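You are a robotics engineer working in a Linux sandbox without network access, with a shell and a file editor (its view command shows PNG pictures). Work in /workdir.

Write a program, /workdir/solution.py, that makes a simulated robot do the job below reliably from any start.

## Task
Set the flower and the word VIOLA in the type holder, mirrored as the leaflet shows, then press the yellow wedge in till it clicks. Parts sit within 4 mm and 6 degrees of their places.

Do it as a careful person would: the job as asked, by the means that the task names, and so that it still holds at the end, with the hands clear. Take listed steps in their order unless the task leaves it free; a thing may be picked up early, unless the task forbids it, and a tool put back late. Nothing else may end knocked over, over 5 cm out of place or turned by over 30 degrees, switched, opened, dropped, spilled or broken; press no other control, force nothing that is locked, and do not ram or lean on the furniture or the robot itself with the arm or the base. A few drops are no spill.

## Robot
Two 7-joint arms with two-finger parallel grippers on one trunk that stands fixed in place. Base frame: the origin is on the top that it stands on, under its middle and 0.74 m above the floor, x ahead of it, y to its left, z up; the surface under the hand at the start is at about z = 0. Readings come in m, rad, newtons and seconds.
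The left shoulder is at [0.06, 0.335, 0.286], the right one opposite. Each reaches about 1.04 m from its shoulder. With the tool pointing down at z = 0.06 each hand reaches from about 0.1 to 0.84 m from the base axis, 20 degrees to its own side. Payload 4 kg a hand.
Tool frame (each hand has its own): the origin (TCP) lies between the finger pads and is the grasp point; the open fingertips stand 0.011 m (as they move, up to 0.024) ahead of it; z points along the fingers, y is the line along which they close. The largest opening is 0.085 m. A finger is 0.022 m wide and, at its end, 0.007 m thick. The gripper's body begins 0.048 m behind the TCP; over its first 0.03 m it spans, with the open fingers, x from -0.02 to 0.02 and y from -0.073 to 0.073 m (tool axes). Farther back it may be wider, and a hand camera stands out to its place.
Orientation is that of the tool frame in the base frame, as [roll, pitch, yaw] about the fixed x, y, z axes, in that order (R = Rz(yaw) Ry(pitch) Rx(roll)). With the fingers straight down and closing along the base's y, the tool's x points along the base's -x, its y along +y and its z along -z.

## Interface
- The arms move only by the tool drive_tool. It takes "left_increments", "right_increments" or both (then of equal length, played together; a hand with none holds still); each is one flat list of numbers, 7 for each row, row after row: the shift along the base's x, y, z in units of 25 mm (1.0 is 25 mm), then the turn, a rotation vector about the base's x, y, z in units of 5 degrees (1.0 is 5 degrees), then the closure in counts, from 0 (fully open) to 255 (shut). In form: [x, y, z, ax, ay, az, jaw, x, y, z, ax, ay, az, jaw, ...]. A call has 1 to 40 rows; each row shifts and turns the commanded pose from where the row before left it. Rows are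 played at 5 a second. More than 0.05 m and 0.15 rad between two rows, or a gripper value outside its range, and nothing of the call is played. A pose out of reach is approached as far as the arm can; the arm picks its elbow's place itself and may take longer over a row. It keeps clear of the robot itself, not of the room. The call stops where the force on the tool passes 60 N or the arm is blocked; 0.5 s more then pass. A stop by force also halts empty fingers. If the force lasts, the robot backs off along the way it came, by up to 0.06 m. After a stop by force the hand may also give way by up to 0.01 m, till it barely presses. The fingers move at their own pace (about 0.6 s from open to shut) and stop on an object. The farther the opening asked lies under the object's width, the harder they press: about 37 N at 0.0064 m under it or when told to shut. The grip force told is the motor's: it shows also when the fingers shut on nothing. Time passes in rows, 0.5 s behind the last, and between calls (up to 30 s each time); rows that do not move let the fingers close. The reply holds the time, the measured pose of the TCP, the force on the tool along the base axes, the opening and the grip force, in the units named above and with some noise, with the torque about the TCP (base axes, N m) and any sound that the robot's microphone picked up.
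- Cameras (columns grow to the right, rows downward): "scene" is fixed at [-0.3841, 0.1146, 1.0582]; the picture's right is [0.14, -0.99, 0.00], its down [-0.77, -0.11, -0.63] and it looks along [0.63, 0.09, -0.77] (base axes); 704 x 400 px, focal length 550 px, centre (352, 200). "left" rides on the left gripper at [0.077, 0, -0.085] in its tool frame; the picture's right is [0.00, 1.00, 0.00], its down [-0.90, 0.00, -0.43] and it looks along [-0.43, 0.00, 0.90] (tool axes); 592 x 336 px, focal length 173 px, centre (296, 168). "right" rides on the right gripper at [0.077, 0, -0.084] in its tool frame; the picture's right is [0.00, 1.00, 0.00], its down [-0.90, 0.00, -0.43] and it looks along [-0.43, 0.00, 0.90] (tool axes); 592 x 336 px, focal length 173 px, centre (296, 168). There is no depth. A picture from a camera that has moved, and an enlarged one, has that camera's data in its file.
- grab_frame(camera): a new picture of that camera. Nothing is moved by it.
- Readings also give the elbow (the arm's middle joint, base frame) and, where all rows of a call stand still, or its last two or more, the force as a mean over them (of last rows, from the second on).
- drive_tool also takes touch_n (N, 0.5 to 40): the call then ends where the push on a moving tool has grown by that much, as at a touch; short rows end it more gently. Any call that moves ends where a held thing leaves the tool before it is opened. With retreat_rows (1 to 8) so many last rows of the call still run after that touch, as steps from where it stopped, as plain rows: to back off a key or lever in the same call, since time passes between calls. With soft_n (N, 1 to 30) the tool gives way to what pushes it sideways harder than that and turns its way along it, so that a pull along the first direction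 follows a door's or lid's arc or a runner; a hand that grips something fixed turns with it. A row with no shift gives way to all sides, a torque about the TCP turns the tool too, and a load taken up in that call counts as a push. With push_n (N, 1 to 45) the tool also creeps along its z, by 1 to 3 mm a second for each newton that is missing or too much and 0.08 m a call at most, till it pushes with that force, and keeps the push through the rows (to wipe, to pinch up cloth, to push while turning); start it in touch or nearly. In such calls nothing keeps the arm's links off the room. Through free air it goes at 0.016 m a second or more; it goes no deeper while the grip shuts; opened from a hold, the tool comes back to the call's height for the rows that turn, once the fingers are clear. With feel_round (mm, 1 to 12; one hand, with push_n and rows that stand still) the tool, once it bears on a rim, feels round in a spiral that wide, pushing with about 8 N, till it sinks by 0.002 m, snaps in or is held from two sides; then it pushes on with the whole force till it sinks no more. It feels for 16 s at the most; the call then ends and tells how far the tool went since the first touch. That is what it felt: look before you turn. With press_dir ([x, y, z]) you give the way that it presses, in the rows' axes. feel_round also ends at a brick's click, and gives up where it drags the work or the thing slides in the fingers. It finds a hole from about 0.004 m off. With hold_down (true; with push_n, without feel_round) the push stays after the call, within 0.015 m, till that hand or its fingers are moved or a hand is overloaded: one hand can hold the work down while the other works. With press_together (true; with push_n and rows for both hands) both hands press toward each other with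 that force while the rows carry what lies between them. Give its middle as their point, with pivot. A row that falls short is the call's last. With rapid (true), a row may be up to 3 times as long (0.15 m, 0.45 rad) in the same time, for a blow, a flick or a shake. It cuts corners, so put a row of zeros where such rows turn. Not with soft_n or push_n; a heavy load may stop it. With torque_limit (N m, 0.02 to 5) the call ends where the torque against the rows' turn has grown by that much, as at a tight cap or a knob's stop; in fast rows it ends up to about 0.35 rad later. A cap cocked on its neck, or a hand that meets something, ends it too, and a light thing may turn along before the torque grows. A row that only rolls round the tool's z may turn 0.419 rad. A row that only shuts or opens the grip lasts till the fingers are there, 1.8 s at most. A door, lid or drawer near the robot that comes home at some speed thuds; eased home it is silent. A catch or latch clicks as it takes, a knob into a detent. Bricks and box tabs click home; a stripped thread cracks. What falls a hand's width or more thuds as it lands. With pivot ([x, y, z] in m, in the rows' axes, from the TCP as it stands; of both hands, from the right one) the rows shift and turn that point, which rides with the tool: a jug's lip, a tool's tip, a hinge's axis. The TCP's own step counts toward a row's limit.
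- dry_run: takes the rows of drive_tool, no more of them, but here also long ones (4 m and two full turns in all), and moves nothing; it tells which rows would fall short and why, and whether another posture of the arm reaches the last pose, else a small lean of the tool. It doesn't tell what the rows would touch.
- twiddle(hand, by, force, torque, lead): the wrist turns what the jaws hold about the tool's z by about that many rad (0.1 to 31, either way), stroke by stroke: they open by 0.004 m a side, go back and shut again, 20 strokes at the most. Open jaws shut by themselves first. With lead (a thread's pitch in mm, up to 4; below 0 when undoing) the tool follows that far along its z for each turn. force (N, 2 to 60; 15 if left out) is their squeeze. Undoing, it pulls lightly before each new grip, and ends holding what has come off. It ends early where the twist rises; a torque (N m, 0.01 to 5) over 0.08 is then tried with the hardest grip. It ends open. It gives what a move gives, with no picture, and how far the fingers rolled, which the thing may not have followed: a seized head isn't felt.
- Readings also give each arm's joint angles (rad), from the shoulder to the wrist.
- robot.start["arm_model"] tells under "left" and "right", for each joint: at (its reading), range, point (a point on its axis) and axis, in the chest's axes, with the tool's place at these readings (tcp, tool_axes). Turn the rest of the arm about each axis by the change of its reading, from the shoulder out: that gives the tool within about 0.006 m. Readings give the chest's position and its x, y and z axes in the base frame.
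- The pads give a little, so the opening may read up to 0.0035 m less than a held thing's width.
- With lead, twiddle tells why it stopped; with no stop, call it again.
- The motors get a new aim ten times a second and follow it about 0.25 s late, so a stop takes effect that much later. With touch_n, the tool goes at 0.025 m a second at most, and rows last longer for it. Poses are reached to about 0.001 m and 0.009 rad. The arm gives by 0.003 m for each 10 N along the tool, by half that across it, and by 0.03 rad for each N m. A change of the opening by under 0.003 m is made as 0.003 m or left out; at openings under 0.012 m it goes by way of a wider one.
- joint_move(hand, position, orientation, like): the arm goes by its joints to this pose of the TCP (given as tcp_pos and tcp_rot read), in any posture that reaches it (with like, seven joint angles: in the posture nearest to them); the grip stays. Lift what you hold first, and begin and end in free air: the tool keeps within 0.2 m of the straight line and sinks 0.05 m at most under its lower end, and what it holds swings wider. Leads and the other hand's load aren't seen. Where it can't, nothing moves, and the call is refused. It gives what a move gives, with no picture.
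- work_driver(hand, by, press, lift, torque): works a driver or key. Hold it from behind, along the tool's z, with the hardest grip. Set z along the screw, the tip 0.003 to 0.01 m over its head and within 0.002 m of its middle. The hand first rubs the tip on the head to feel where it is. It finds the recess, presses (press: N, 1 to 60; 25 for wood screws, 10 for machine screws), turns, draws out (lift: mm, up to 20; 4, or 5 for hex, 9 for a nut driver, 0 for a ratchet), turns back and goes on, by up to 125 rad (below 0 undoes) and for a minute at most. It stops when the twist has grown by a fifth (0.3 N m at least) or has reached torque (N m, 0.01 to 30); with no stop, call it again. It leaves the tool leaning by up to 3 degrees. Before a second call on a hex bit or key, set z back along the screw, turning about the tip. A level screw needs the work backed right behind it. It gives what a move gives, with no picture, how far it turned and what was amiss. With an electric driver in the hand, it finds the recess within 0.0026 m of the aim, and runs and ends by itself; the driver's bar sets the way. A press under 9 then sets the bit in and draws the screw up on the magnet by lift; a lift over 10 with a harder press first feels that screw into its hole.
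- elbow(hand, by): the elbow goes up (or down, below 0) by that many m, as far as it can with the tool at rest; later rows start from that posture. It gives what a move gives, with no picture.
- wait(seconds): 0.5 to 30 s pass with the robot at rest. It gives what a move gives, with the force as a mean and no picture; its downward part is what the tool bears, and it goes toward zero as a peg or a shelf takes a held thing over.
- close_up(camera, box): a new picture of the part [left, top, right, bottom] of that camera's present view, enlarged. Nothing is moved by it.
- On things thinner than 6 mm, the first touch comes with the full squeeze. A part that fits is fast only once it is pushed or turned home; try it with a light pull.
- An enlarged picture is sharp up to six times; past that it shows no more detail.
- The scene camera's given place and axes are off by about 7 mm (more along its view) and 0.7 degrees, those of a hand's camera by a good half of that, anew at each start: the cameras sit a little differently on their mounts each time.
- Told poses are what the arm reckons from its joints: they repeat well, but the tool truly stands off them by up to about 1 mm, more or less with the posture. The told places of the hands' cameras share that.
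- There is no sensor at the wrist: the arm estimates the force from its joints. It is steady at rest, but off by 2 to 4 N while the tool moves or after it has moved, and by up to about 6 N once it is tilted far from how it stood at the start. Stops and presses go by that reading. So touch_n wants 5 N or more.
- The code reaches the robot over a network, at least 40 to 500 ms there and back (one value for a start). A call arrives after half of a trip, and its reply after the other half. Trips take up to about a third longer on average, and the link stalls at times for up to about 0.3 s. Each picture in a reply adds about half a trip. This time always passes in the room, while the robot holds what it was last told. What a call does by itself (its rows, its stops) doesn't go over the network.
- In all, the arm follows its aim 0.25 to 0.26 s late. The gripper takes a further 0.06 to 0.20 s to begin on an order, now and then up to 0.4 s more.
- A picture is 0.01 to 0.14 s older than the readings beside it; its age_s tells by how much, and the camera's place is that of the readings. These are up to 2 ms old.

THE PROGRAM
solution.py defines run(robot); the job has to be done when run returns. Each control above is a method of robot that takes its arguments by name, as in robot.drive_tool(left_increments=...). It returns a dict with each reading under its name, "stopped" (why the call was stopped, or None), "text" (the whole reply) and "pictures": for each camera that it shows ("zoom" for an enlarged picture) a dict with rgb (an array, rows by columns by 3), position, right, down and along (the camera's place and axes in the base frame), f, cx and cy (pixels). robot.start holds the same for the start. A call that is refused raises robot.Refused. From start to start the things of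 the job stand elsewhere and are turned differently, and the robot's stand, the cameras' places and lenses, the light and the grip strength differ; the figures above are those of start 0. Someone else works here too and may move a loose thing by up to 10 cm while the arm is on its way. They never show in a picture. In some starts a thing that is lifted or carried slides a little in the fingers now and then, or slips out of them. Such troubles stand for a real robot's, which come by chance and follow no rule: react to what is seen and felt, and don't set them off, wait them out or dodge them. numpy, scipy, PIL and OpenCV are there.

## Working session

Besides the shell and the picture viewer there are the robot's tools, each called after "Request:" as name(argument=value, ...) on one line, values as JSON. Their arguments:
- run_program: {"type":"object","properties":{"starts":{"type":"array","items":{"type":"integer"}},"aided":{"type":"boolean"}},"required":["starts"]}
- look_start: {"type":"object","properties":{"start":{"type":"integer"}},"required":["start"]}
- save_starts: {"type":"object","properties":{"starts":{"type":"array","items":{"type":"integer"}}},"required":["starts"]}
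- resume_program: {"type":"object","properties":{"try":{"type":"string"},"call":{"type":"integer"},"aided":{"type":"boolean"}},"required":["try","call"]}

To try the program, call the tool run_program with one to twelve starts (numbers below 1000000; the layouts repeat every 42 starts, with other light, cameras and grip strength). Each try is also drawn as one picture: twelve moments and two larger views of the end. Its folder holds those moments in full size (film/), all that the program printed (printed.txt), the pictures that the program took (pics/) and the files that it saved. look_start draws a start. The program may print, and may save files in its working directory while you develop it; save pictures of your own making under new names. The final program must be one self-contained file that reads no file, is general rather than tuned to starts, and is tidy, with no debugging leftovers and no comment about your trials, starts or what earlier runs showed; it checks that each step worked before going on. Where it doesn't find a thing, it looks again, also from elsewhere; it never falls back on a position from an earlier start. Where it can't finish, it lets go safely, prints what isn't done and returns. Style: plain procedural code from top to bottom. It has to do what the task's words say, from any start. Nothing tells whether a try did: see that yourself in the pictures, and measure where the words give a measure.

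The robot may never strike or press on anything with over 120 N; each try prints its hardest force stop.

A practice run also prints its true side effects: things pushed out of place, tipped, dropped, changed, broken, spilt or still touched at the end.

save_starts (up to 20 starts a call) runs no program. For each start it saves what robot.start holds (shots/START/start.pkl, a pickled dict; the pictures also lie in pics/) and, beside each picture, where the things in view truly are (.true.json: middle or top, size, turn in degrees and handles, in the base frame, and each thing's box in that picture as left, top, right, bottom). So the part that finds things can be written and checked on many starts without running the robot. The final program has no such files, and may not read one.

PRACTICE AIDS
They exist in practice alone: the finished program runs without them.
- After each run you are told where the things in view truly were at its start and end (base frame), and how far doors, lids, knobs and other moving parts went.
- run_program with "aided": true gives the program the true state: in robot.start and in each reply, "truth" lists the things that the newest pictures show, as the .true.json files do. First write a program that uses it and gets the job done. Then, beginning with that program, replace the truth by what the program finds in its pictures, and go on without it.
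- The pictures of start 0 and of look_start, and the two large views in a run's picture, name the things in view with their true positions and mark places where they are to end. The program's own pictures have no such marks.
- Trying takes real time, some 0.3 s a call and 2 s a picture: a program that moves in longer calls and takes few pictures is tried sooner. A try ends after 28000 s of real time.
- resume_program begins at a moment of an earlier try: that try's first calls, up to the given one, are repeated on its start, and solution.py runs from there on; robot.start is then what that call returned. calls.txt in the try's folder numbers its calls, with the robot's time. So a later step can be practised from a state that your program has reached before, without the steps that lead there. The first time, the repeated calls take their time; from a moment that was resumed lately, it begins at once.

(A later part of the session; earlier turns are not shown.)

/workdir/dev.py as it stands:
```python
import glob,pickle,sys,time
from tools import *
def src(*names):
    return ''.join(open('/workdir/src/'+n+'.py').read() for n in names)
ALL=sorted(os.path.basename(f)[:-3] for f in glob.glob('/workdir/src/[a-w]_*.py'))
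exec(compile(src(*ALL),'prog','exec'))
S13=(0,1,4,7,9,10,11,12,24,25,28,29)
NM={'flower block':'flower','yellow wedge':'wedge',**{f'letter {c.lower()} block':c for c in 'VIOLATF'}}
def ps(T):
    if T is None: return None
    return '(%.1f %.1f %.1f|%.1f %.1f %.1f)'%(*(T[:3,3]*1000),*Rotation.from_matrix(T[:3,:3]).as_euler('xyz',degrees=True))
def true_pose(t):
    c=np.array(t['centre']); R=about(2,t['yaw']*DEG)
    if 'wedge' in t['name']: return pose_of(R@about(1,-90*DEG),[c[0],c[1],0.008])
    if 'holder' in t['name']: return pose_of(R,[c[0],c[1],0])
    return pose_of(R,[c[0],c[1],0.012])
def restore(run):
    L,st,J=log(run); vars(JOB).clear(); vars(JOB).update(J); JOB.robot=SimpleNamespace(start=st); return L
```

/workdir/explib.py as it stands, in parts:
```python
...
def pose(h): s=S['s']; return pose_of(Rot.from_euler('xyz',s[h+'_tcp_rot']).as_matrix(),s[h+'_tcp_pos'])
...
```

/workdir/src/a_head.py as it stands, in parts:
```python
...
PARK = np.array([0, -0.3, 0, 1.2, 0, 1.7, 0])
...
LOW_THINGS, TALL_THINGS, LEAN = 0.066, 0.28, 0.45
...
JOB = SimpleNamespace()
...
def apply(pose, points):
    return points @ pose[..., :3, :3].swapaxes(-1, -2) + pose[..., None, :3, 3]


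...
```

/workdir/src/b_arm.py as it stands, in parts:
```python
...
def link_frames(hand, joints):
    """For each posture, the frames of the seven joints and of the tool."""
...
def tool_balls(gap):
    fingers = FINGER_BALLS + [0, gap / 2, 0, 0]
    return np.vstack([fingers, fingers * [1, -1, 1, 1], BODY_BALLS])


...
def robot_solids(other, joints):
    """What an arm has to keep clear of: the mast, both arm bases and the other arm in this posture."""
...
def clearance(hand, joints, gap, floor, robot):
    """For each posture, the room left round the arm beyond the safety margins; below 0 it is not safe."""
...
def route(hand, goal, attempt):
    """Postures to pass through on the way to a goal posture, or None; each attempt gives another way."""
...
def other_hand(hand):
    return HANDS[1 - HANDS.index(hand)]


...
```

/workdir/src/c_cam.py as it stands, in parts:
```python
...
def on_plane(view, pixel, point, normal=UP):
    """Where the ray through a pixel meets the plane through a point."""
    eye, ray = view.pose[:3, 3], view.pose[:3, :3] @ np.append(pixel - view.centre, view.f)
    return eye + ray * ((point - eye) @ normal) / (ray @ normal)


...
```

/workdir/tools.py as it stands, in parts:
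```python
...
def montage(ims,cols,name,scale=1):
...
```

```bash
cd /workdir; cat src/d_room.py src/c_cam.py; cat v1.py
```

```text
# ---------------------------------------------------------------- colours and the room

def chroma(view):
    """For each pixel, the logarithms of red over green and of green over blue."""
    logs = np.log(cv2.GaussianBlur(np.float32(view.rgb), (0, 0), 0.7) + 6)
    return logs[..., :2] - logs[..., 1:]


def learn_tint(view):
    """Take the table's colour in this camera from the stretch in front of the robot."""
    spots = grid(np.linspace(0.15, 0.4, 30), np.linspace(-0.25, 0.25, 50), [0])
    JOB.tints[view.hand] = np.median(sample(chroma(view), project(view, spots)).reshape(-1, 2), 0)


def materials(view):
    """For each pixel, what it shows, going by its colour beside the table's."""
    if not hasattr(view, 'materials'):
        red, yellow = (chroma(view) - JOB.tints[view.hand]).transpose(2, 0, 1)
        warm = (red + yellow > 0.5) & (view.rgb.max(2) > 20)
        view.materials = np.select([warm & (red - yellow > 0.7), warm & (yellow > 0.56), warm, np.hypot(red, yellow) < 0.16],
                                   [RED, YELLOW, WOOD, TABLE], OTHER)
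    return view.materials


def disc(radius):
    return cv2.getStructuringElement(cv2.MORPH_ELLIPSE, (2 * radius + 1, 2 * radius + 1))


def bare_table(view):
    """The wide stretches of table in a picture."""
    table = cv2.morphologyEx(np.uint8((materials(view) == TABLE) & (view.rgb[..., 1] > 30)), cv2.MORPH_OPEN, disc(2))
    _, labels, stats, _ = cv2.connectedComponentsWithStats(table)
    return table * (stats[labels, cv2.CC_STAT_AREA] > 5000)


def map_room(views):
    """Map how far each spot is from the table's edges, the walls, tall things and things of any kind.

    The table's edge nearest to the robot is open; the others count as walls. Wide patches where no
    view shows the table count as tall things.
    """
    cells = grid(*(CORNER[i] + (np.arange(CELLS[i]) + 0.5) * CELL for i in (0, 1)), [0])[:, :, 0]
    bare = np.any([sample(bare_table(view), project(view, cells)) > 0.5 for view in views], 0)
    corners = cv2.boxPoints(cv2.minAreaRect(np.float32(cells[bare][:, :2])))
    normals = normals_of(np.stack([corners, np.roll(corners, -1, 0)], 1))
    normals *= np.sign(((corners.mean(0) - corners) * normals).sum(1))[:, None]
    inside = ((cells[:, :, None, :2] - corners) * normals).sum(3)
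    front = on_map(inside, np.zeros(3)).argmin()
    JOB.back, JOB.to_edge, JOB.to_wall = np.append(normals[front], 0), inside.min(2), np.delete(inside, front, 2).min(2)
    feet = [solid(pose_of(position=arm.points[0] * [1, 1, 0]), (0, 0, 0), 0.12) for arm in JOB.arms.values()]
    hidden = np.uint8(~bare & (JOB.to_edge > 0) & (gaps_to(feet + [solid(pose_of(), (0, 0, 0), 0.12)], cells) > 0))
    tall = hidden & cv2.dilate(cv2.erode(hidden, disc(5)), disc(8))
    JOB.to_tall = ndimage.distance_transform_edt(tall == 0) * CELL
    JOB.to_thing = ndimage.distance_transform_edt(bare) * CELL
# ---------------------------------------------------------------- the cameras

def look(hand, box=None):
    """A picture of a hand's camera, whole or enlarged, with the poses of the camera and of the tool."""
    if box is None:
        picture = JOB.robot.grab_frame(camera=hand)['pictures'][hand]
    else:
        picture = JOB.robot.close_up(camera=hand, box=[round(float(edge)) for edge in box])['pictures']['zoom']
    axes = np.column_stack([picture['right'], picture['down'], picture['along']])
    tool = pose_of(Rotation.from_matrix(axes @ MOUNT[:3, :3].T).as_matrix(), JOB.reading[hand + '_tcp_pos'])
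    return SimpleNamespace(hand=hand, rgb=picture['rgb'], tool=tool, pose=tool @ JOB.mounts[hand], f=picture['f'],
                           centre=np.array([picture['cx'], picture['cy']]))


def look_at(hand, point, width):
    """A picture enlarged so that it spans about this width at the point."""
    lens = JOB.robot.start['pictures'][hand]
    size = np.array(lens['rgb'].shape[1::-1])
    seen = apply(np.linalg.inv(tool_pose(hand) @ JOB.mounts[hand]), point)[0]
    half = size / 2 * np.clip(lens['f'] * width * np.linalg.norm(seen) / seen[2] ** 2 / size[0], 1 / 6, 1)
    middle = np.clip([lens['cx'], lens['cy']] + lens['f'] * seen[:2] / seen[2], half, size - half)
    return look(hand, [*(middle - half), *(middle + half)])


def project(view, points):
    seen = (points - view.pose[:3, 3]) @ view.pose[:3, :3]
    return view.centre + view.f * seen[..., :2] / np.maximum(seen[..., 2:], 1e-3)


def on_plane(view, pixel, point, normal=UP):
    """Where the ray through a pixel meets the plane through a point."""
    eye, ray = view.pose[:3, 3], view.pose[:3, :3] @ np.append(pixel - view.centre, view.f)
    return eye + ray * ((point - eye) @ normal) / (ray @ normal)


def pixel_size(view, point):
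    return (point - view.pose[:3, 3]) @ view.pose[:3, 2] / view.f


def sample(image, pixels):
    """The image's values at these pixels, and 0 outside it."""
    values = [ndimage.map_coordinates(layer, [pixels[..., 1] - 0.5, pixels[..., 0] - 0.5], order=1)
              for layer in np.atleast_3d(np.float32(image)).transpose(2, 0, 1)]
    return np.stack(values, -1) if image.ndim == 3 else values[0]


def pieces(start, end, count):
    """An edge cut into short pieces, without its very ends."""
    points = start + np.subtract(end, start) * np.linspace(0.14, 0.86, count + 1)[:, None]
    return np.stack([points[:-1], points[1:]], 1)


def normals_of(ends):
    along = ends[..., 1, :] - ends[..., 0, :]
    return along[..., ::-1] * [-1, 1] / (np.linalg.norm(along, axis=-1, keepdims=True) + 1e-9)


def best_on_edges(view, edges, poses, blur, handicaps=0):
    """Of many poses, the one that lays the edges best on the picture's."""
    image = cv2.GaussianBlur(np.sqrt(np.float32(view.rgb)), (0, 0), blur)
    ends = project(view, apply(poses, edges.reshape(-1, 3))).reshape(len(poses), -1, 2, 2)
    middles, normals = ends.mean(2), normals_of(ends)
    slopes = sum(sample(cv2.Sobel(image, -1, 1 - i, i), middles) * normals[..., i, None] for i in (0, 1))
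    return poses[(np.minimum(np.linalg.norm(slopes, axis=2) * blur / 5, 1).sum(1) - handicaps).argmax()]


def find_edges(view, ends, reach):
    """For each piece of an edge, the strongest edge of the picture beside it, and how clear that is."""
    normals, across = normals_of(ends), np.arange(-reach - 2.5, reach + 2.6, 0.5)
    pixels = np.linspace(ends[:, 0], ends[:, 1], 12, axis=1)[:, :, None] + normals[:, None, None] * across[:, None]
    inside = ((pixels > 1) & (pixels < np.array(view.rgb.shape[1::-1]) - 1)).all((1, 2, 3))
    profile = sample(np.sqrt(np.float32(view.rgb)), pixels).mean(1)
    slope = np.linalg.norm(ndimage.gaussian_filter1d(profile, 2, axis=1, order=1), axis=2)
    peak = slope[:, 5:-5].argmax(1) + 5
    before, top, after = (slope[np.arange(len(ends)), peak + i] for i in (-1, 0, 1))
    clear = inside & (top >= before) & (top >= after) & (top > 0.04)
    offset = across[peak] + np.where(clear, 0.25 * (before - after) / (before - 2 * top + after - 1e-9), 0)
    return ends.mean(1) + normals * offset[:, None], normals, clear * np.minimum(top / 0.2, 1), inside


def fit_edges(view, edges, pose, spread, reach):
    """Move a pose, within its spread (shift and turn, own axes), till the edges lie on the picture's.

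    The edges are sought up to reach (pixels) away. Also tells what share of those in view were found.
    """
    offset, middles, spread = np.zeros(6), edges.mean(1), np.maximum(spread, 1e-6)
    for reach in np.geomspace(max(reach, 2), 2, 5):
        found, normals, clear, inside = find_edges(view, project(view, apply(pose @ twist(offset), edges)), reach)
        for _ in range(3):
            trials = pose @ np.array([twist(offset + change) for change in 1e-5 * np.eye(7, 6, -1)])
            misses = ((project(view, apply(trials, middles)) - found) * normals).sum(2)
            miss, slopes = misses[0], (misses[1:] - misses[0]) / 1e-5
            weights = 4 * clear / (1 + (miss / (0.3 * reach)) ** 2)
            offset -= np.linalg.solve(slopes * weights @ slopes.T + np.diag(spread ** -2),
                                      slopes @ (weights * miss) + offset / spread ** 2)
    return pose @ twist(offset), ((clear > 0) & (np.abs(miss) < 1.2)).sum() / max(inside.sum(), 1)


def pad_edges():
    """The edges of the open finger pads and of the palm, in the tool frame."""
    edges = [((11, 44.6, -25.4), (11, 44.6, 9.1), 5), ((11, 49.85, -25.4), (11, 49.85, 9.1), 5),
             ((11, 44.6, -25.4), (11, 49.85, -25.4), 1), ((11, 44.6, 9.06), (11, 49.85, 9.06), 1),
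             ((-9.95, 42.6, -25.4), (-9.95, 42.6, 7), 5), ((-8, 42.6, 11.17), (8, 42.6, 11.17), 2),
             ((9.21, 9, -47.21), (9.21, 14.5, -47.21), 2)]
    one_side = np.concatenate([pieces(*edge) for edge in edges]) * MM
    return np.concatenate([one_side, one_side * [1, -1, 1]])


def calibrate(hand):
    """Find how a camera truly sits on its mount, from where it sees the open fingers."""
    view = look(hand, (160, 182, 432, 336))
    edges, steps = apply(np.linalg.inv(MOUNT), pad_edges()), np.arange(-12, 12.1, 0.8) * MM
    rough = best_on_edges(view, edges, view.pose @ pose_of(position=grid(steps, steps, steps).reshape(-1, 3)), 2)
    pose, share = fit_edges(view, edges, rough, np.array([4, 4, 4, 7, 7, 7]) * MM, 5)
    if share > 0.7:
        JOB.mounts[hand] = MOUNT @ between(pose, view.pose)
    return share > 0.7


from t3 import *
def setctx(v):
    for k,x in v.ctx.items(): setattr(JOB,k,pickle.loads(pickle.dumps(x)))
    JOB.reading=dict(v.reading)
def draw(v,name,pose,im=None,z=2,col=(0,0,255),gain=1.3):
    if im is None: im=cv2.resize(np.clip(v.rgb*gain,0,255).astype(np.uint8),None,fx=z,fy=z,interpolation=cv2.INTER_CUBIC)
    m=model_of(name)
    for e in project(v,apply(pose,m.edges.reshape(-1,3))).reshape(-1,2,2): cv2.line(im,*[tuple(np.int32((p*z-0.5)*16)) for p in e],col,1,shift=4)
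    for o in m.relief[1]: cv2.polylines(im,[np.int32((project(v,apply(pose,o))*z-0.5)*16)],True,col,1,shift=4)
    return im
if __name__=='__main__':
    L=restore(sys.argv[1]); ims=[]
    for i,v in enumerate(L):
        if v.who=='measure_held' and len(ims)<4:
            h=v.ctx['held']; h2=L[i+1].ctx['held']; print(v.rgb.shape,v.f)
            im=draw(v,h.name,v.tool@h.pose,z=1,col=(0,255,0)); ims.append(draw(v,h.name,v.tool@h2.pose,im,z=1))
    montage(ims,2,'m.png')
    ims=[]
    for i,v in enumerate(L):
        if v.who=='check_holder' and len(ims)<6: ims.append(hov(v,L[i+1].ctx['holder'],z=1))
    montage(ims,2,'m2.png')
```

```bash
cd /workdir; python - <<'E'
import cv2,numpy as np,glob
d='runs/023_start48/'
fs=sorted(glob.glob(d+'film/*'))
ims=[cv2.imread(f) for f in fs[6:9]]
from v1 import *
L=restore('023_start48')
out=[cv2.resize(i,(704,400)) for i in ims]
for v in L:
    if 180<v.t<280 and v.who in('look_again',):
        out.append(cv2.resize(v.rgb[...,::-1].copy(),(704,400)))
out=out[:6]
while len(out)%2: out.append(out[0]*0)
cv2.imwrite('m.png',np.vstack([np.hstack(out[i:i+2]) for i in range(0,len(out),2)]))
E
awk '$1>=219 && $1<=266' runs/023_start48/out.txt | grep -v set_jaws| cut -c1-250; awk '$2>=219 && $2<=266' runs/023_start48/calls.txt
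```

```text
 219.5 drive ('l', 'z107.2', 'err', [0.7, 0.6, 0.4], 'F', [-2.2, -0.5, 0.3], 'gap', 0.012, '', {}) 
 219.5 take ('I', np.True_) 
 219.5 travel ('r', True, [0.0, -0.3, 0.0, 1.2, 0.0, 1.7, 0.0], '(341.3 -328.1 617.6|179.9 -31.0 0.2)') 
 219.5 route 2 
 226.5 travel ('l', True, [1.19, 0.79, -0.0, 1.87, -0.28, -0.4, 0.17], '(343.4 -287.9 105.1|-179.5 -50.1 -60.4)') 
 226.5 look ('41l', 'measure_held') 
 226.5 measure_held ([0.9, '(-0.0 0.0 -1.0|0.0 -0.0 0.0)'], 'TE(0.3 -0.5|-0.0) z90.0') 
 228.4 drive ('l', 'z59.3', 'err', [0.5, 0.3, 0.1], 'F', [-1.1, 0.8, 1.8], 'gap', 0.012, '', {}) 
 231.9 drive ('l', 'z17.3', 'err', [0.6, -0.5, 11.1], 'F', [-0.1, 0.3, 2.6], 'gap', 0.012, 'STOP', {'touch_n': 6}) 
 231.9 lower 2.1 
 234.1 drive ('l', 'z61.4', 'err', [-1.1, 0.6, -0.3], 'F', [-0.2, 0.3, -0.3], 'gap', 0.0212, '', {}) 
 235.3 drive ('l', 'z108.4', 'err', [-0.5, 0.9, 0.4], 'F', [0.3, -0.5, -0.3], 'gap', 0.0212, '', {}) 
 235.3 set_down True 
 235.3 > search ('I', 'left')
 235.3 next_move ('I', 'right', 'sets', 28, 0, 0, '(350.0 -300.0 11.8|0.0 0.0 -150.0)', '(259.4 210.1 28.0|0.0 -0.0 -133.5)', 3.1) 
 236.8 route 2 
 245.8 travel ('l', True, [0.0, -0.3, 0.0, 1.2, 0.0, 1.7, 0.0], '(340.7 328.8 617.9|179.9 -31.4 0.2)') 
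 245.8 route 2 
 251.7 travel ('r', True, [0.11, 0.3, 0.0, 2.26, -0.0, 0.58, 0.42], '(354.8 -297.0 115.4|-180.0 -0.1 30.0)') 
 251.7 look ('42r', 'look_again') 
 251.7 recognise ('I', 6, 1466, 0.8, 0.92) 
 251.7 identify [350.0, -300.0] False None [('I', '(350.5 -299.9 11.8|0.0 0.0 29.8)', 0.8, 'TE(0.5 1.1|-0.2) z13.0')]
 253.9 drive ('r', 'z68.8', 'err', [-0.6, -0.2, -0.8], 'F', [3.0, -1.5, -0.2], 'gap', 0.0375, '', {}) 
 256.0 drive ('r', 'z35.8', 'err', [-0.6, -0.1, -0.2], 'F', [0.5, -0.4, 2.3], 'gap', 0.0375, '', {'touch_n': 7}) 
 258.2 drive ('r', 'z68.8', 'err', [-0.0, 0.1, 0.1], 'F', [-0.1, -1.9, -1.5], 'gap', 0.0281, '', {}) 
 259.5 drive ('r', 'z115.8', 'err', [-0.3, 0.1, 0.5], 'F', [0.5, 0.7, -1.9], 'gap', 0.0281, '', {}) 
 259.5 take ('I', np.True_) 
 259.5 travel ('l', True, [0.0, -0.3, 0.0, 1.2, 0.0, 1.7, 0.0], '(341.1 328.6 617.6|180.0 -31.2 0.1)') 
 259.5 route 2 
 265.9 travel ('r', True, [1.21, 0.79, -0.0, 1.24, 0.0, 1.11, -0.4], '(263.7 215.3 132.0|180.0 0.1 46.4)') 
 265.9 look ('43r', 'measure_held') 
 265.9 measure_held ([0.77, '(1.0 -0.0 -0.0|0.0 0.0 -0.0)'], 'TE(-0.1 1.2|0.5) z109.0') 
 265.9 look ('44r', 'check_holder') 
 265.9 fit_holder (np.True_, [0.66, 8.0], '(271.2 226.2 0.0|0.0 -0.0 -133.5)', 'TE(0.2 1.2|0.5) z14.0') 
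142 219.5 s drive_tool
143 223.4 s joint_move
144 226.5 s joint_move
145 226.7 s dry_run
146 226.9 s close_up
147 228.4 s drive_tool
148 231.9 s drive_tool
149 233.0 s drive_tool
150 234.1 s drive_tool
151 235.3 s drive_tool
152 236.8 s drive_tool
153 239.8 s joint_move
154 242.7 s joint_move
155 245.8 s joint_move
156 248.8 s joint_move
157 251.7 s joint_move
158 251.8 s dry_run
159 252.0 s close_up
160 253.9 s drive_tool
161 256.0 s drive_tool
162 257.1 s drive_tool
163 258.2 s drive_tool
164 259.5 s drive_tool
165 262.8 s joint_move
166 265.9 s joint_move
```

View /workdir/m.png

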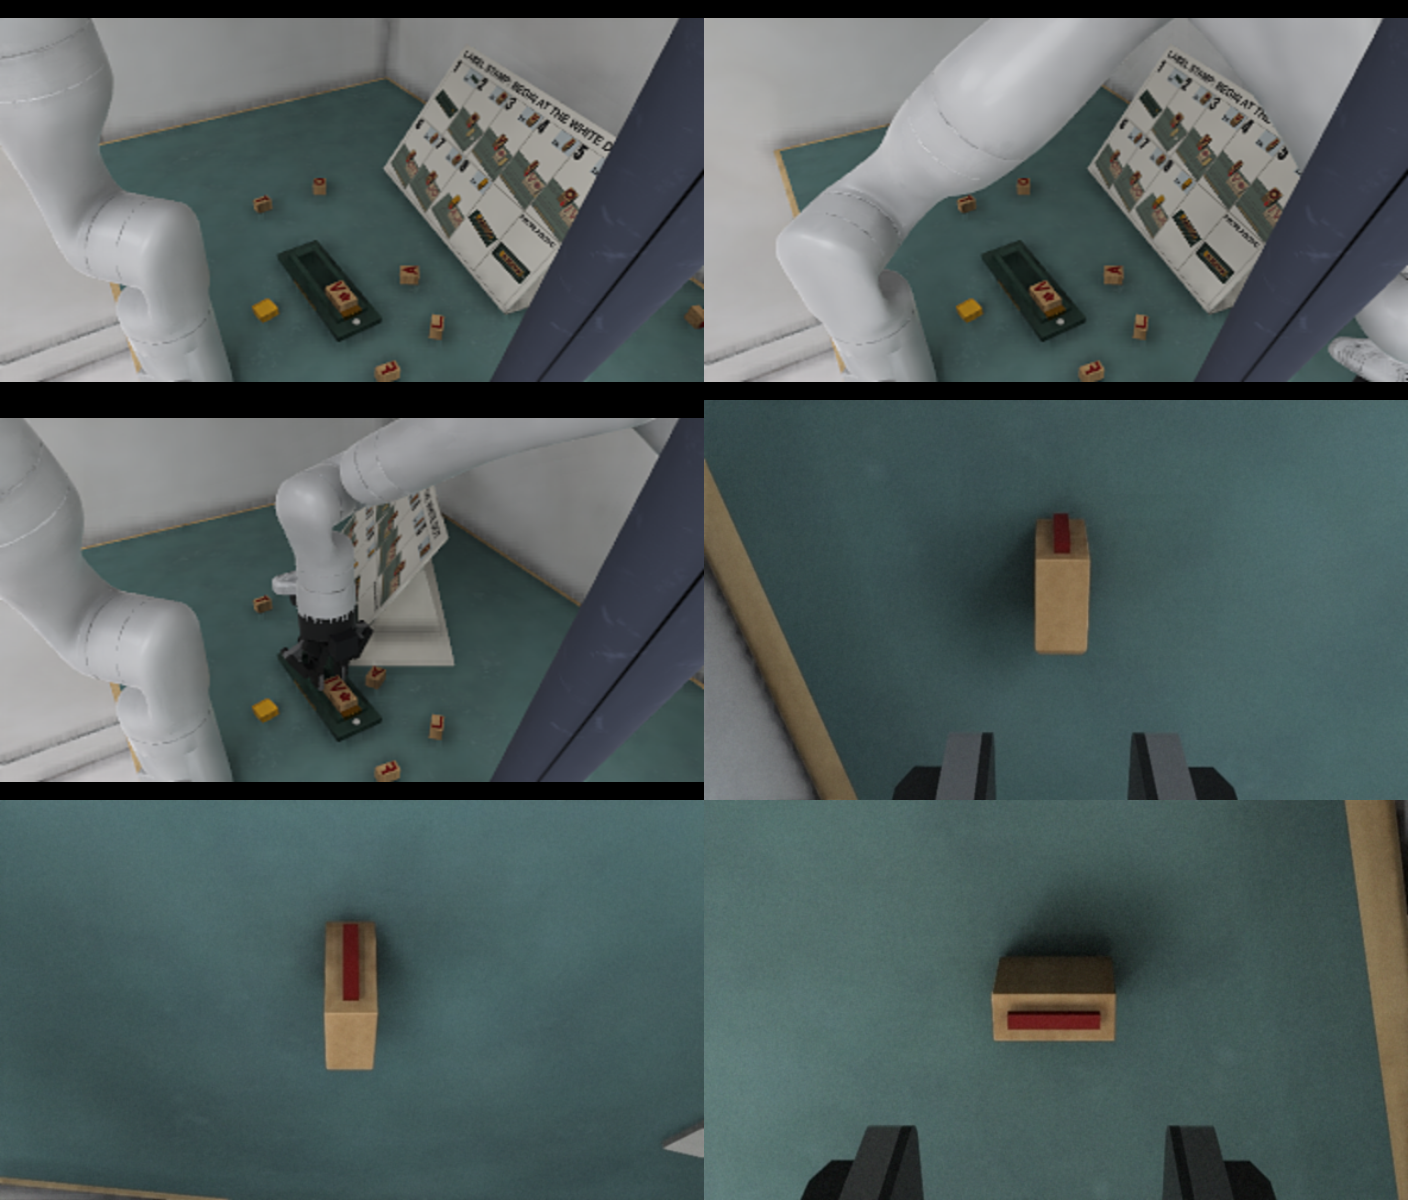

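```bash
cd /workdir; cat t3.py | head -40; python - <<'E'
from v1 import *
L=restore('023_start48')
for i,v in enumerate(L[:8]): print(i,v.name,v.who,v.t,v.pose[:3,3].round(3))
ims=[cv2.resize(np.clip(v.rgb*1.2,0,255).astype(np.uint8),None,fx=1.3,fy=1.3) for v in L if v.who=='survey']
montage(ims,2,'m.png')
m=np.dstack([JOB.to_tall==0,JOB.to_wall>0,JOB.to_thing>0]).astype(np.uint8)*200
m=m[90:200,80:220]
cv2.imwrite('m2.png',cv2.resize(m[::-1,::-1],None,fx=6,fy=6,interpolation=0))
print(JOB.back)
E
```

```text
from dev import *
PAL=np.array([[0,90,90],[220,170,110],[255,0,0],[255,255,0],[60,60,60]],np.uint8)
def overlay(v,name,pose,half=50,z=3):
    c=project(v,pose[:3,3]).astype(int); im=cv2.resize(np.clip(v.rgb*1.3,0,255).astype(np.uint8),None,fx=z,fy=z,interpolation=cv2.INTER_CUBIC)
    m=model_of(name)
    for e in project(v,apply(pose,m.edges.reshape(-1,3))).reshape(-1,2,2): cv2.line(im,*[tuple(np.int32((p*z-0.5)*16)) for p in e],(0,0,255),1,shift=4)
    for o in m.relief[1]: cv2.polylines(im,[np.int32((project(v,apply(pose,o))*z-0.5)*16)],True,(0,255,255),1,shift=4)
    im=cv2.copyMakeBorder(im,*[half*z]*4,0); return im[c[1]*z:(c[1]+2*half)*z,c[0]*z:(c[0]+2*half)*z]
if __name__=='__main__':
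  ims=[]; rng=np.random.default_rng(0); E=[]
  kinds=[(n,np.eye(3)) for n in WIDTHS]+[('wedge',about(1,-90*DEG))]
  for s in S13:
    L=restore(f'013_start{s}'); JOB.tints={}
    V=[v for v in L if v.f<200]; learn_tint(V[1]); learn_tint(V[3]); T=truth(s); out=[]
    for v in L:
        if getattr(v,'what','') in NM:
            tp=true_pose(T[v.what]); t=time.time()
            name,pose,q=recognise(v,tp[:3,3]+np.r_[rng.normal(0,.003,2),0],kinds); t=time.time()-t
            d=(pose-tp)[:3,3]*1000; a=apart(pose,tp)[1]/DEG
            if name in 'IO': a=min(a,180-a)
            F=JOB.fitted; nxt=[f for f in F[1:] if not(f[1]==name and (name in 'IO' or apart(f[2],pose)[1]<0.3))]
            mg=1-nxt[0][0]/F[0][0] if nxt else 1
            E.append((name,*d[:2],a,q,F[0][3],mg,t))
            if name!=NM[v.what] or a>3 or np.hypot(*d[:2])>6: print(s,v.what,name,d.round(1),round(a,1),round(q,2),[(f[1],round(f[4]*1e6),round(f[3],2)) for f in F])
            if s in (0,4,9,11): ims.append(overlay(v,name,pose,42,2))
  for n in HALF:
    A=np.array([e[1:] for e in E if e[0]==n]); print(n,'dxy rms',np.sqrt((A[:,:2]**2).mean(0)).round(1),'ang max',A[:,2].max().round(1),'q',A[:,3].min().round(2),A[:,3].mean().round(2),'share',A[:,4].min().round(2),'margin',A[:,5].min().round(3),A[:,5].mean().round(3),'t',A[:,6].mean().round(2))
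  montage(ims,9,'m.png')
def hov(v,pose,z=2,gain=1.6,E=None):
    im=cv2.resize(np.clip(v.rgb*gain,0,255).astype(np.uint8),None,fx=z,fy=z,interpolation=cv2.INTER_CUBIC)
    for e in project(v,apply(pose,(holder_edges() if E is None else E).reshape(-1,3))).reshape(-1,2,2): cv2.circle(im,tuple(np.int32((e.mean(0)*z-0.5)*16)),20,(255,0,255),-1,shift=4)
    return im
0 0l calibrate 19.7 [0.364 0.329 0.73 ]
1 1l survey 19.7 [0.368 0.332 0.726]
2 2l survey 22.3 [0.393 0.332 0.572]
3 3r calibrate 22.3 [ 0.364 -0.329  0.731]
4 4r survey 22.3 [ 0.366 -0.334  0.737]
5 5r survey 25.0 [ 0.396 -0.334  0.583]
6 6l find_holder 25.0 [0.394 0.332 0.573]
7 7l scan 25.0 [0.394 0.332 0.573]
[ 0.70710676 -0.70710676  0.        ]
```

View /workdir/m.png

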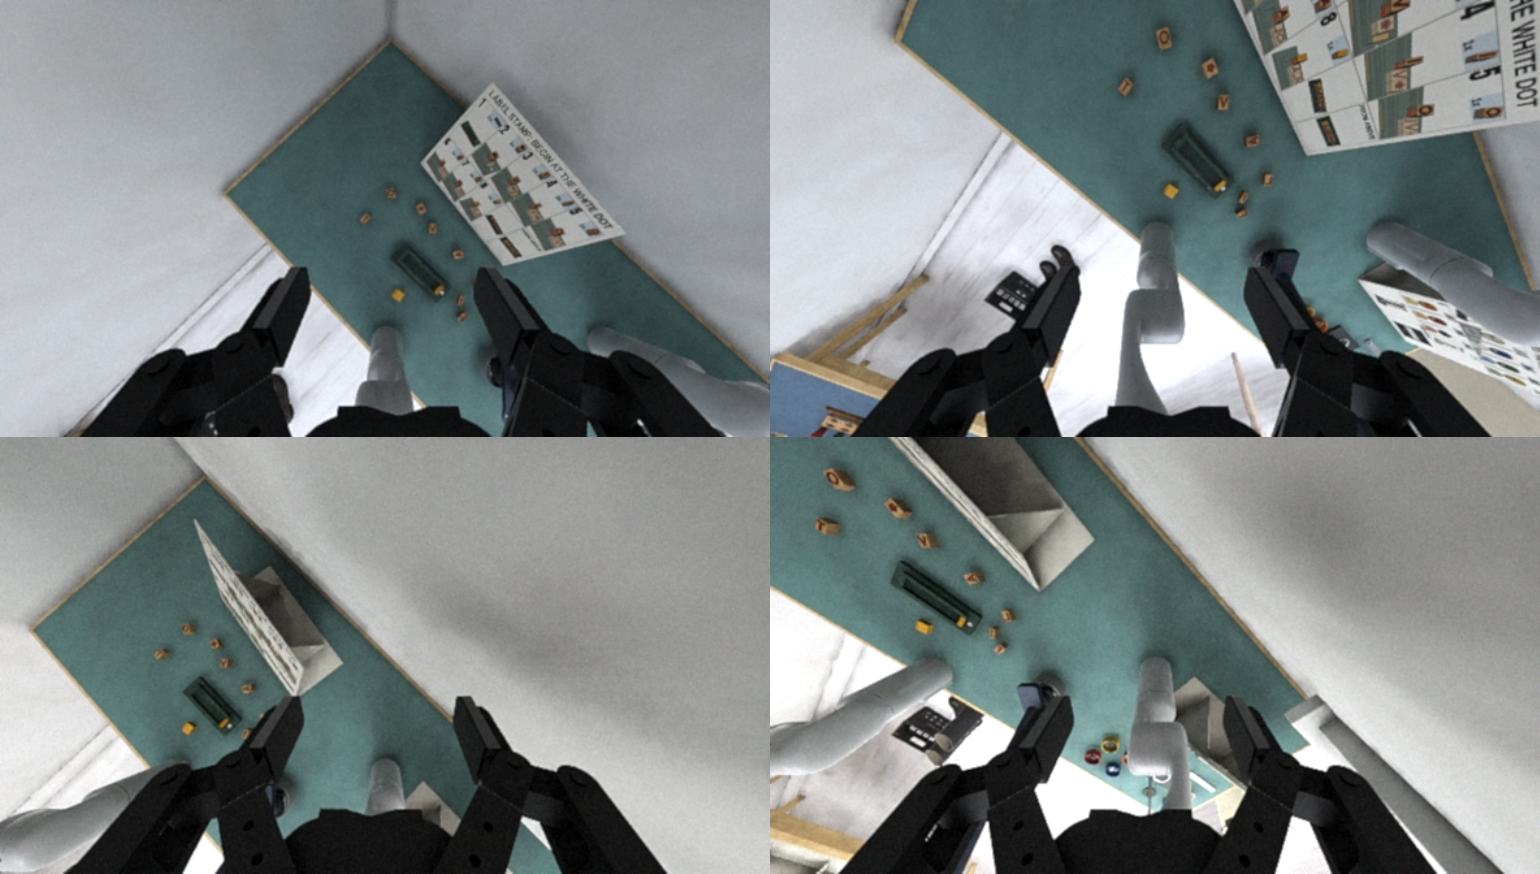

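View /workdir/m2.png

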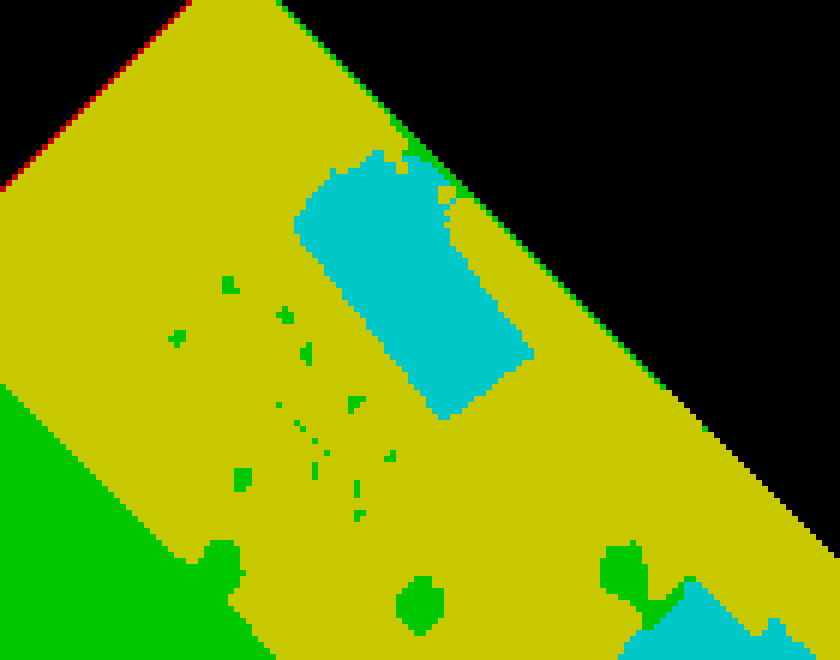

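```bash
cd /workdir; cat dev.py; cat > t29.py <<'E'
from v1 import *
L=restore('023_start48')
def ray(v,p): return v.pose[:3,3], v.pose[:3,:3]@np.append(np.array(p)/1.3-v.centre,v.f)
def tri(*rs):
    A=sum(np.eye(3)-np.outer(d,d)/(d@d) for o,d in rs); b=sum((np.eye(3)-np.outer(d,d)/(d@d))@o for o,d in rs); return np.linalg.solve(A,b)
TL=tri(ray(L[1],(492,82)),ray(L[4],(195,84)))
BL=on_plane(L[1],np.array((421,162))/1.3,np.zeros(3)); BR=on_plane(L[1],np.array((504,265))/1.3,np.zeros(3))
TR=on_plane(L[1],np.array((626,234))/1.3,TL)
print(TL,TR,BL,BR)
u=np.linspace(0,1,40)
pts=(BL+u[:,None,None]*(BR-BL)+u[None,:,None]*(TL-BL)).reshape(-1,3)
def dist(hand,joints,gap):
    frames, balls = link_frames(hand, joints), tool_balls(gap)
    shoulder, elbow, wrist = (frames[:, i, None, :3, 3] for i in (1, 3, 5))
    steps = np.linspace(0.25, 1, 4)[:, None]
    tool = apply(frames[:, 7], balls[:, :3])
    centres = np.concatenate([shoulder + (elbow - shoulder) * steps[1:], elbow + (wrist - elbow) * steps, tool], 1)
    radii = np.concatenate([[0.065, 0.07, 0.09, 0.07, 0.06, 0.055, 0.06], balls[:, 3]])
    d=np.linalg.norm(centres[:,:,None]-pts,axis=-1).min(2)-radii
    return d.min(1),d.argmin(1),frames[:,7,:3,3]
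def show(hand,start,goal,gap):
    JOB.reading=dict(JOB.reading); JOB.reading[hand+'_joint angles']=list(start); JOB.reading[other_hand(hand)+'_joint angles']=list(PARK); JOB.reading[hand+'_finger_gap']=gap
    robot=robot_solids(other_hand(hand),PARK)
    way=[np.array(start)]+route(hand,np.array(goal),0); print(np.round(way,2))
    for a,b in zip(way,way[1:]):
        q=np.linspace(a,b,15); d,k,p=dist(hand,q,gap); c=clearance(hand,q,gap,LOW_THINGS,robot)
        print(' true',(d*1000).round().astype(int),'\n ball',k,'\n model',(c*1000).round().astype(int)); print(' ',p[d.argmin()].round(3))
show('left',[1.56,0.74,0,1.75,1.23,0.63,1.08],[1.19,0.79,0,1.87,-0.28,-0.4,0.17],0.012)
show('left',[1.19,0.79,0,1.87,-0.28,-0.4,0.17],PARK,0.021)
show('right',PARK,[0.11, 0.3, 0.0, 2.26, -0.0, 0.58, 0.42],0.037)
show('right',[0.11, 0.3, 0.0, 2.26, -0.0, 0.58, 0.42],[1.21, 0.79, -0.0, 1.24, 0.0, 1.11, -0.4],0.028)
E
OMP_NUM_THREADS=1 python t29.py
```

```text
import glob,pickle,sys,time
from tools import *
def src(*names):
    return ''.join(open('/workdir/src/'+n+'.py').read() for n in names)
ALL=sorted(os.path.basename(f)[:-3] for f in glob.glob('/workdir/src/[a-w]_*.py'))
exec(compile(src(*ALL),'prog','exec'))
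S13=(0,1,4,7,9,10,11,12,24,25,28,29)
NM={'flower block':'flower','yellow wedge':'wedge',**{f'letter {c.lower()} block':c for c in 'VIOLATF'}}
def ps(T):
    if T is None: return None
    return '(%.1f %.1f %.1f|%.1f %.1f %.1f)'%(*(T[:3,3]*1000),*Rotation.from_matrix(T[:3,:3]).as_euler('xyz',degrees=True))
def true_pose(t):
    c=np.array(t['centre']); R=about(2,t['yaw']*DEG)
    if 'wedge' in t['name']: return pose_of(R@about(1,-90*DEG),[c[0],c[1],0.008])
    if 'holder' in t['name']: return pose_of(R,[c[0],c[1],0])
    return pose_of(R,[c[0],c[1],0.012])
def restore(run):
    L,st,J=log(run); vars(JOB).clear(); vars(JOB).update(J); JOB.robot=SimpleNamespace(start=st); return L
[0.71639261 0.09816405 0.26572484] [ 0.38350306 -0.16060773  0.26572484] [0.63089902 0.21304286 0.        ] [ 0.29296578 -0.04646637  0.        ]
[[ 1.56  0.74  0.    1.75  1.23  0.63  1.08]
 [ 1.29  0.66 -0.03  1.76  0.43  0.21  0.62]
 [ 1.19  0.79  0.    1.87 -0.28 -0.4   0.17]]
 true [128 126 125 125 126 121 117 113 110 107 104 102  99  97  94] 
 ball [19 19 19 19 36 36 36 36 36 36 36 36 36 36 36] 
 model [21 14  9  5  1 -1 -2 -2 -1  1  5  9 13 18 24]
  [ 0.243 -0.266  0.117]
 true [ 94  96  98  99 100 101 100 100  95  89  82  75  67  59  49] 
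 ball [36 36 36 36 36 36 36 36 40 40 40 40 40 40 38] 
 model [24 21 18 16 14 13 13 13 13 13 13 14 15 15 16]
  [ 0.342 -0.289  0.104]
[[ 1.19  0.79  0.    1.87 -0.28 -0.4   0.17]
 [ 0.66 -0.05 -0.02  1.27 -0.09  0.92  0.22]
 [ 0.   -0.3   0.    1.2   0.    1.7   0.  ]]
 true [ 49  36  22  19  17  41  79 119 159 200 231 262 294 328 363] 
 ball [38 40 40 39 36 36 36 36 36 36  7  7  7  7  7] 
 model [16 34 20  6  5 -1 -1  5 13 27 48 69 69 69 69]
  [ 0.418 -0.283  0.259]
 true [363 364 366 369 375 382 391 402 415 429 444 461 478 495 512] 
 ball [ 7  7  7  7  7  7  7  7  7  7  7  7 13 13 13] 
 model [69 69 69 69 69 69 69 69 69 69 69 69 69 69 69]
  [ 0.459 -0.024  0.648]
[[ 0.   -0.3   0.    1.2   0.    1.7   0.  ]
 [ 0.06 -0.22 -0.16  2.01 -0.29  1.29  0.04]
 [ 0.11  0.3   0.    2.26 -0.    0.58  0.42]]
 true [359 336 312 288 265 242 219 197 176 156 138 123 112 107 108] 
 ball [20 20 20 20 20 20 20 20 23 26 26 26 26 26 13] 
 model [19 25 27 27 34 35 41 48 49 56 63 69 69 69 69]
  [ 0.287 -0.201  0.347]
 true [108  92  79  70  65  62  58  56  57  57  63  67  63  62  63] 
 ball [13 26 26 26 27 30 31 31 32 32 32 38 38 38 38] 
 model [69 69 69 63 50 42 35 25 25 21 15  6  6  3  3]
  [ 0.337 -0.247  0.221]
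[[ 0.11  0.3   0.    2.26 -0.    0.58  0.42]
 [ 0.66  0.23  0.11  1.94  0.1   1.4   0.32]
 [ 1.21  0.79 -0.    1.24  0.    1.11 -0.4 ]]
 true [63 53 43 34 26 20 17 16  8 -2 -9 -7  3 14 26] 
 ball [38 38 38 38 38 38 38 38 34 34 34 34 34 34 34] 
 model [ 3 10 15 15  8  8  1  4  7  7  8 13  8 16 21]
  [ 0.296 -0.245  0.193]
 true [ 26  32  25   8  10  21  38  57  78 100 124 149 176 203 230] 
 ball [34 34 19 18 17 10  7  7  7  7  7  7  7  7  7] 
 model [21 11 14  6  0  6 16 35 55 69 69 68 60 51 43]
  [ 0.311 -0.151  0.22 ]
```

```bash
cd /workdir; cat > t30.py <<'E'
import cv2,numpy as np,glob,sys
res=[]
for d in sorted(glob.glob('runs/0*')):
    if d[5:8]<sys.argv[1]: continue
    fs=sorted(glob.glob(d+'/film/*'))
    if len(fs)<8: continue
    I=[cv2.GaussianBlur(cv2.imread(f),(0,0),0.8).astype(int) for f in fs]
    # white pixels of the end that were table at the start, and textured white that changed
    dd=np.min([np.abs(a-b).max(2) for a in I[:3] for b in I[-1:]],0)
    res.append((int((dd>30).sum()),d[5:]))
res.sort(reverse=True); print(res[:25]); print(np.median([r[0] for r in res]),len(res))
E
python t30.py 014
```

```text
[(92050, '023_start57'), (86571, '022_start57'), (50660, '023_start45'), (43986, '022_start45'), (26367, '023_start48'), (24318, '019_start5'), (22151, '018_start20'), (14416, '018_start11'), (13650, '019_start28'), (12744, '016_start0'), (12217, '021_start56'), (9951, '017_start7'), (9705, '014_start0'), (8123, '015_start7'), (6953, '018_start1'), (5627, '020_start8'), (5609, '019_start3'), (4860, '018_start19'), (4797, '019_start6'), (4653, '019_start29'), (4313, '017_start12'), (4236, '022_start47'), (4225, '023_start51'), (3939, '023_start55'), (3923, '019_start4')]
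2984.0 61
```

```bash
cd /workdir; cat > t31.py <<'E'
import cv2,numpy as np,glob,sys
out=[]
for r in sys.argv[1:]:
    fs=sorted(glob.glob('runs/'+r+'/film/*')); a,b=cv2.imread(fs[1]),cv2.imread(fs[-1])
    im=np.dstack([a[...,1],a[...,1],b[...,1]]); im=cv2.resize(im,(512,291)); cv2.putText(im,r,(3,16),0,0.6,(0,255,255),2); out.append(im)
while len(out)%3: out.append(out[0]*0)
cv2.imwrite('m.png',np.vstack([np.hstack(out[i:i+3]) for i in range(0,len(out),3)]))
E
python t31.py 023_start57 023_start45 023_start48 019_start5 018_start20 018_start11 019_start28 021_start56 017_start7 018_start1 020_start8 019_start3
```

```text
(no output)
```

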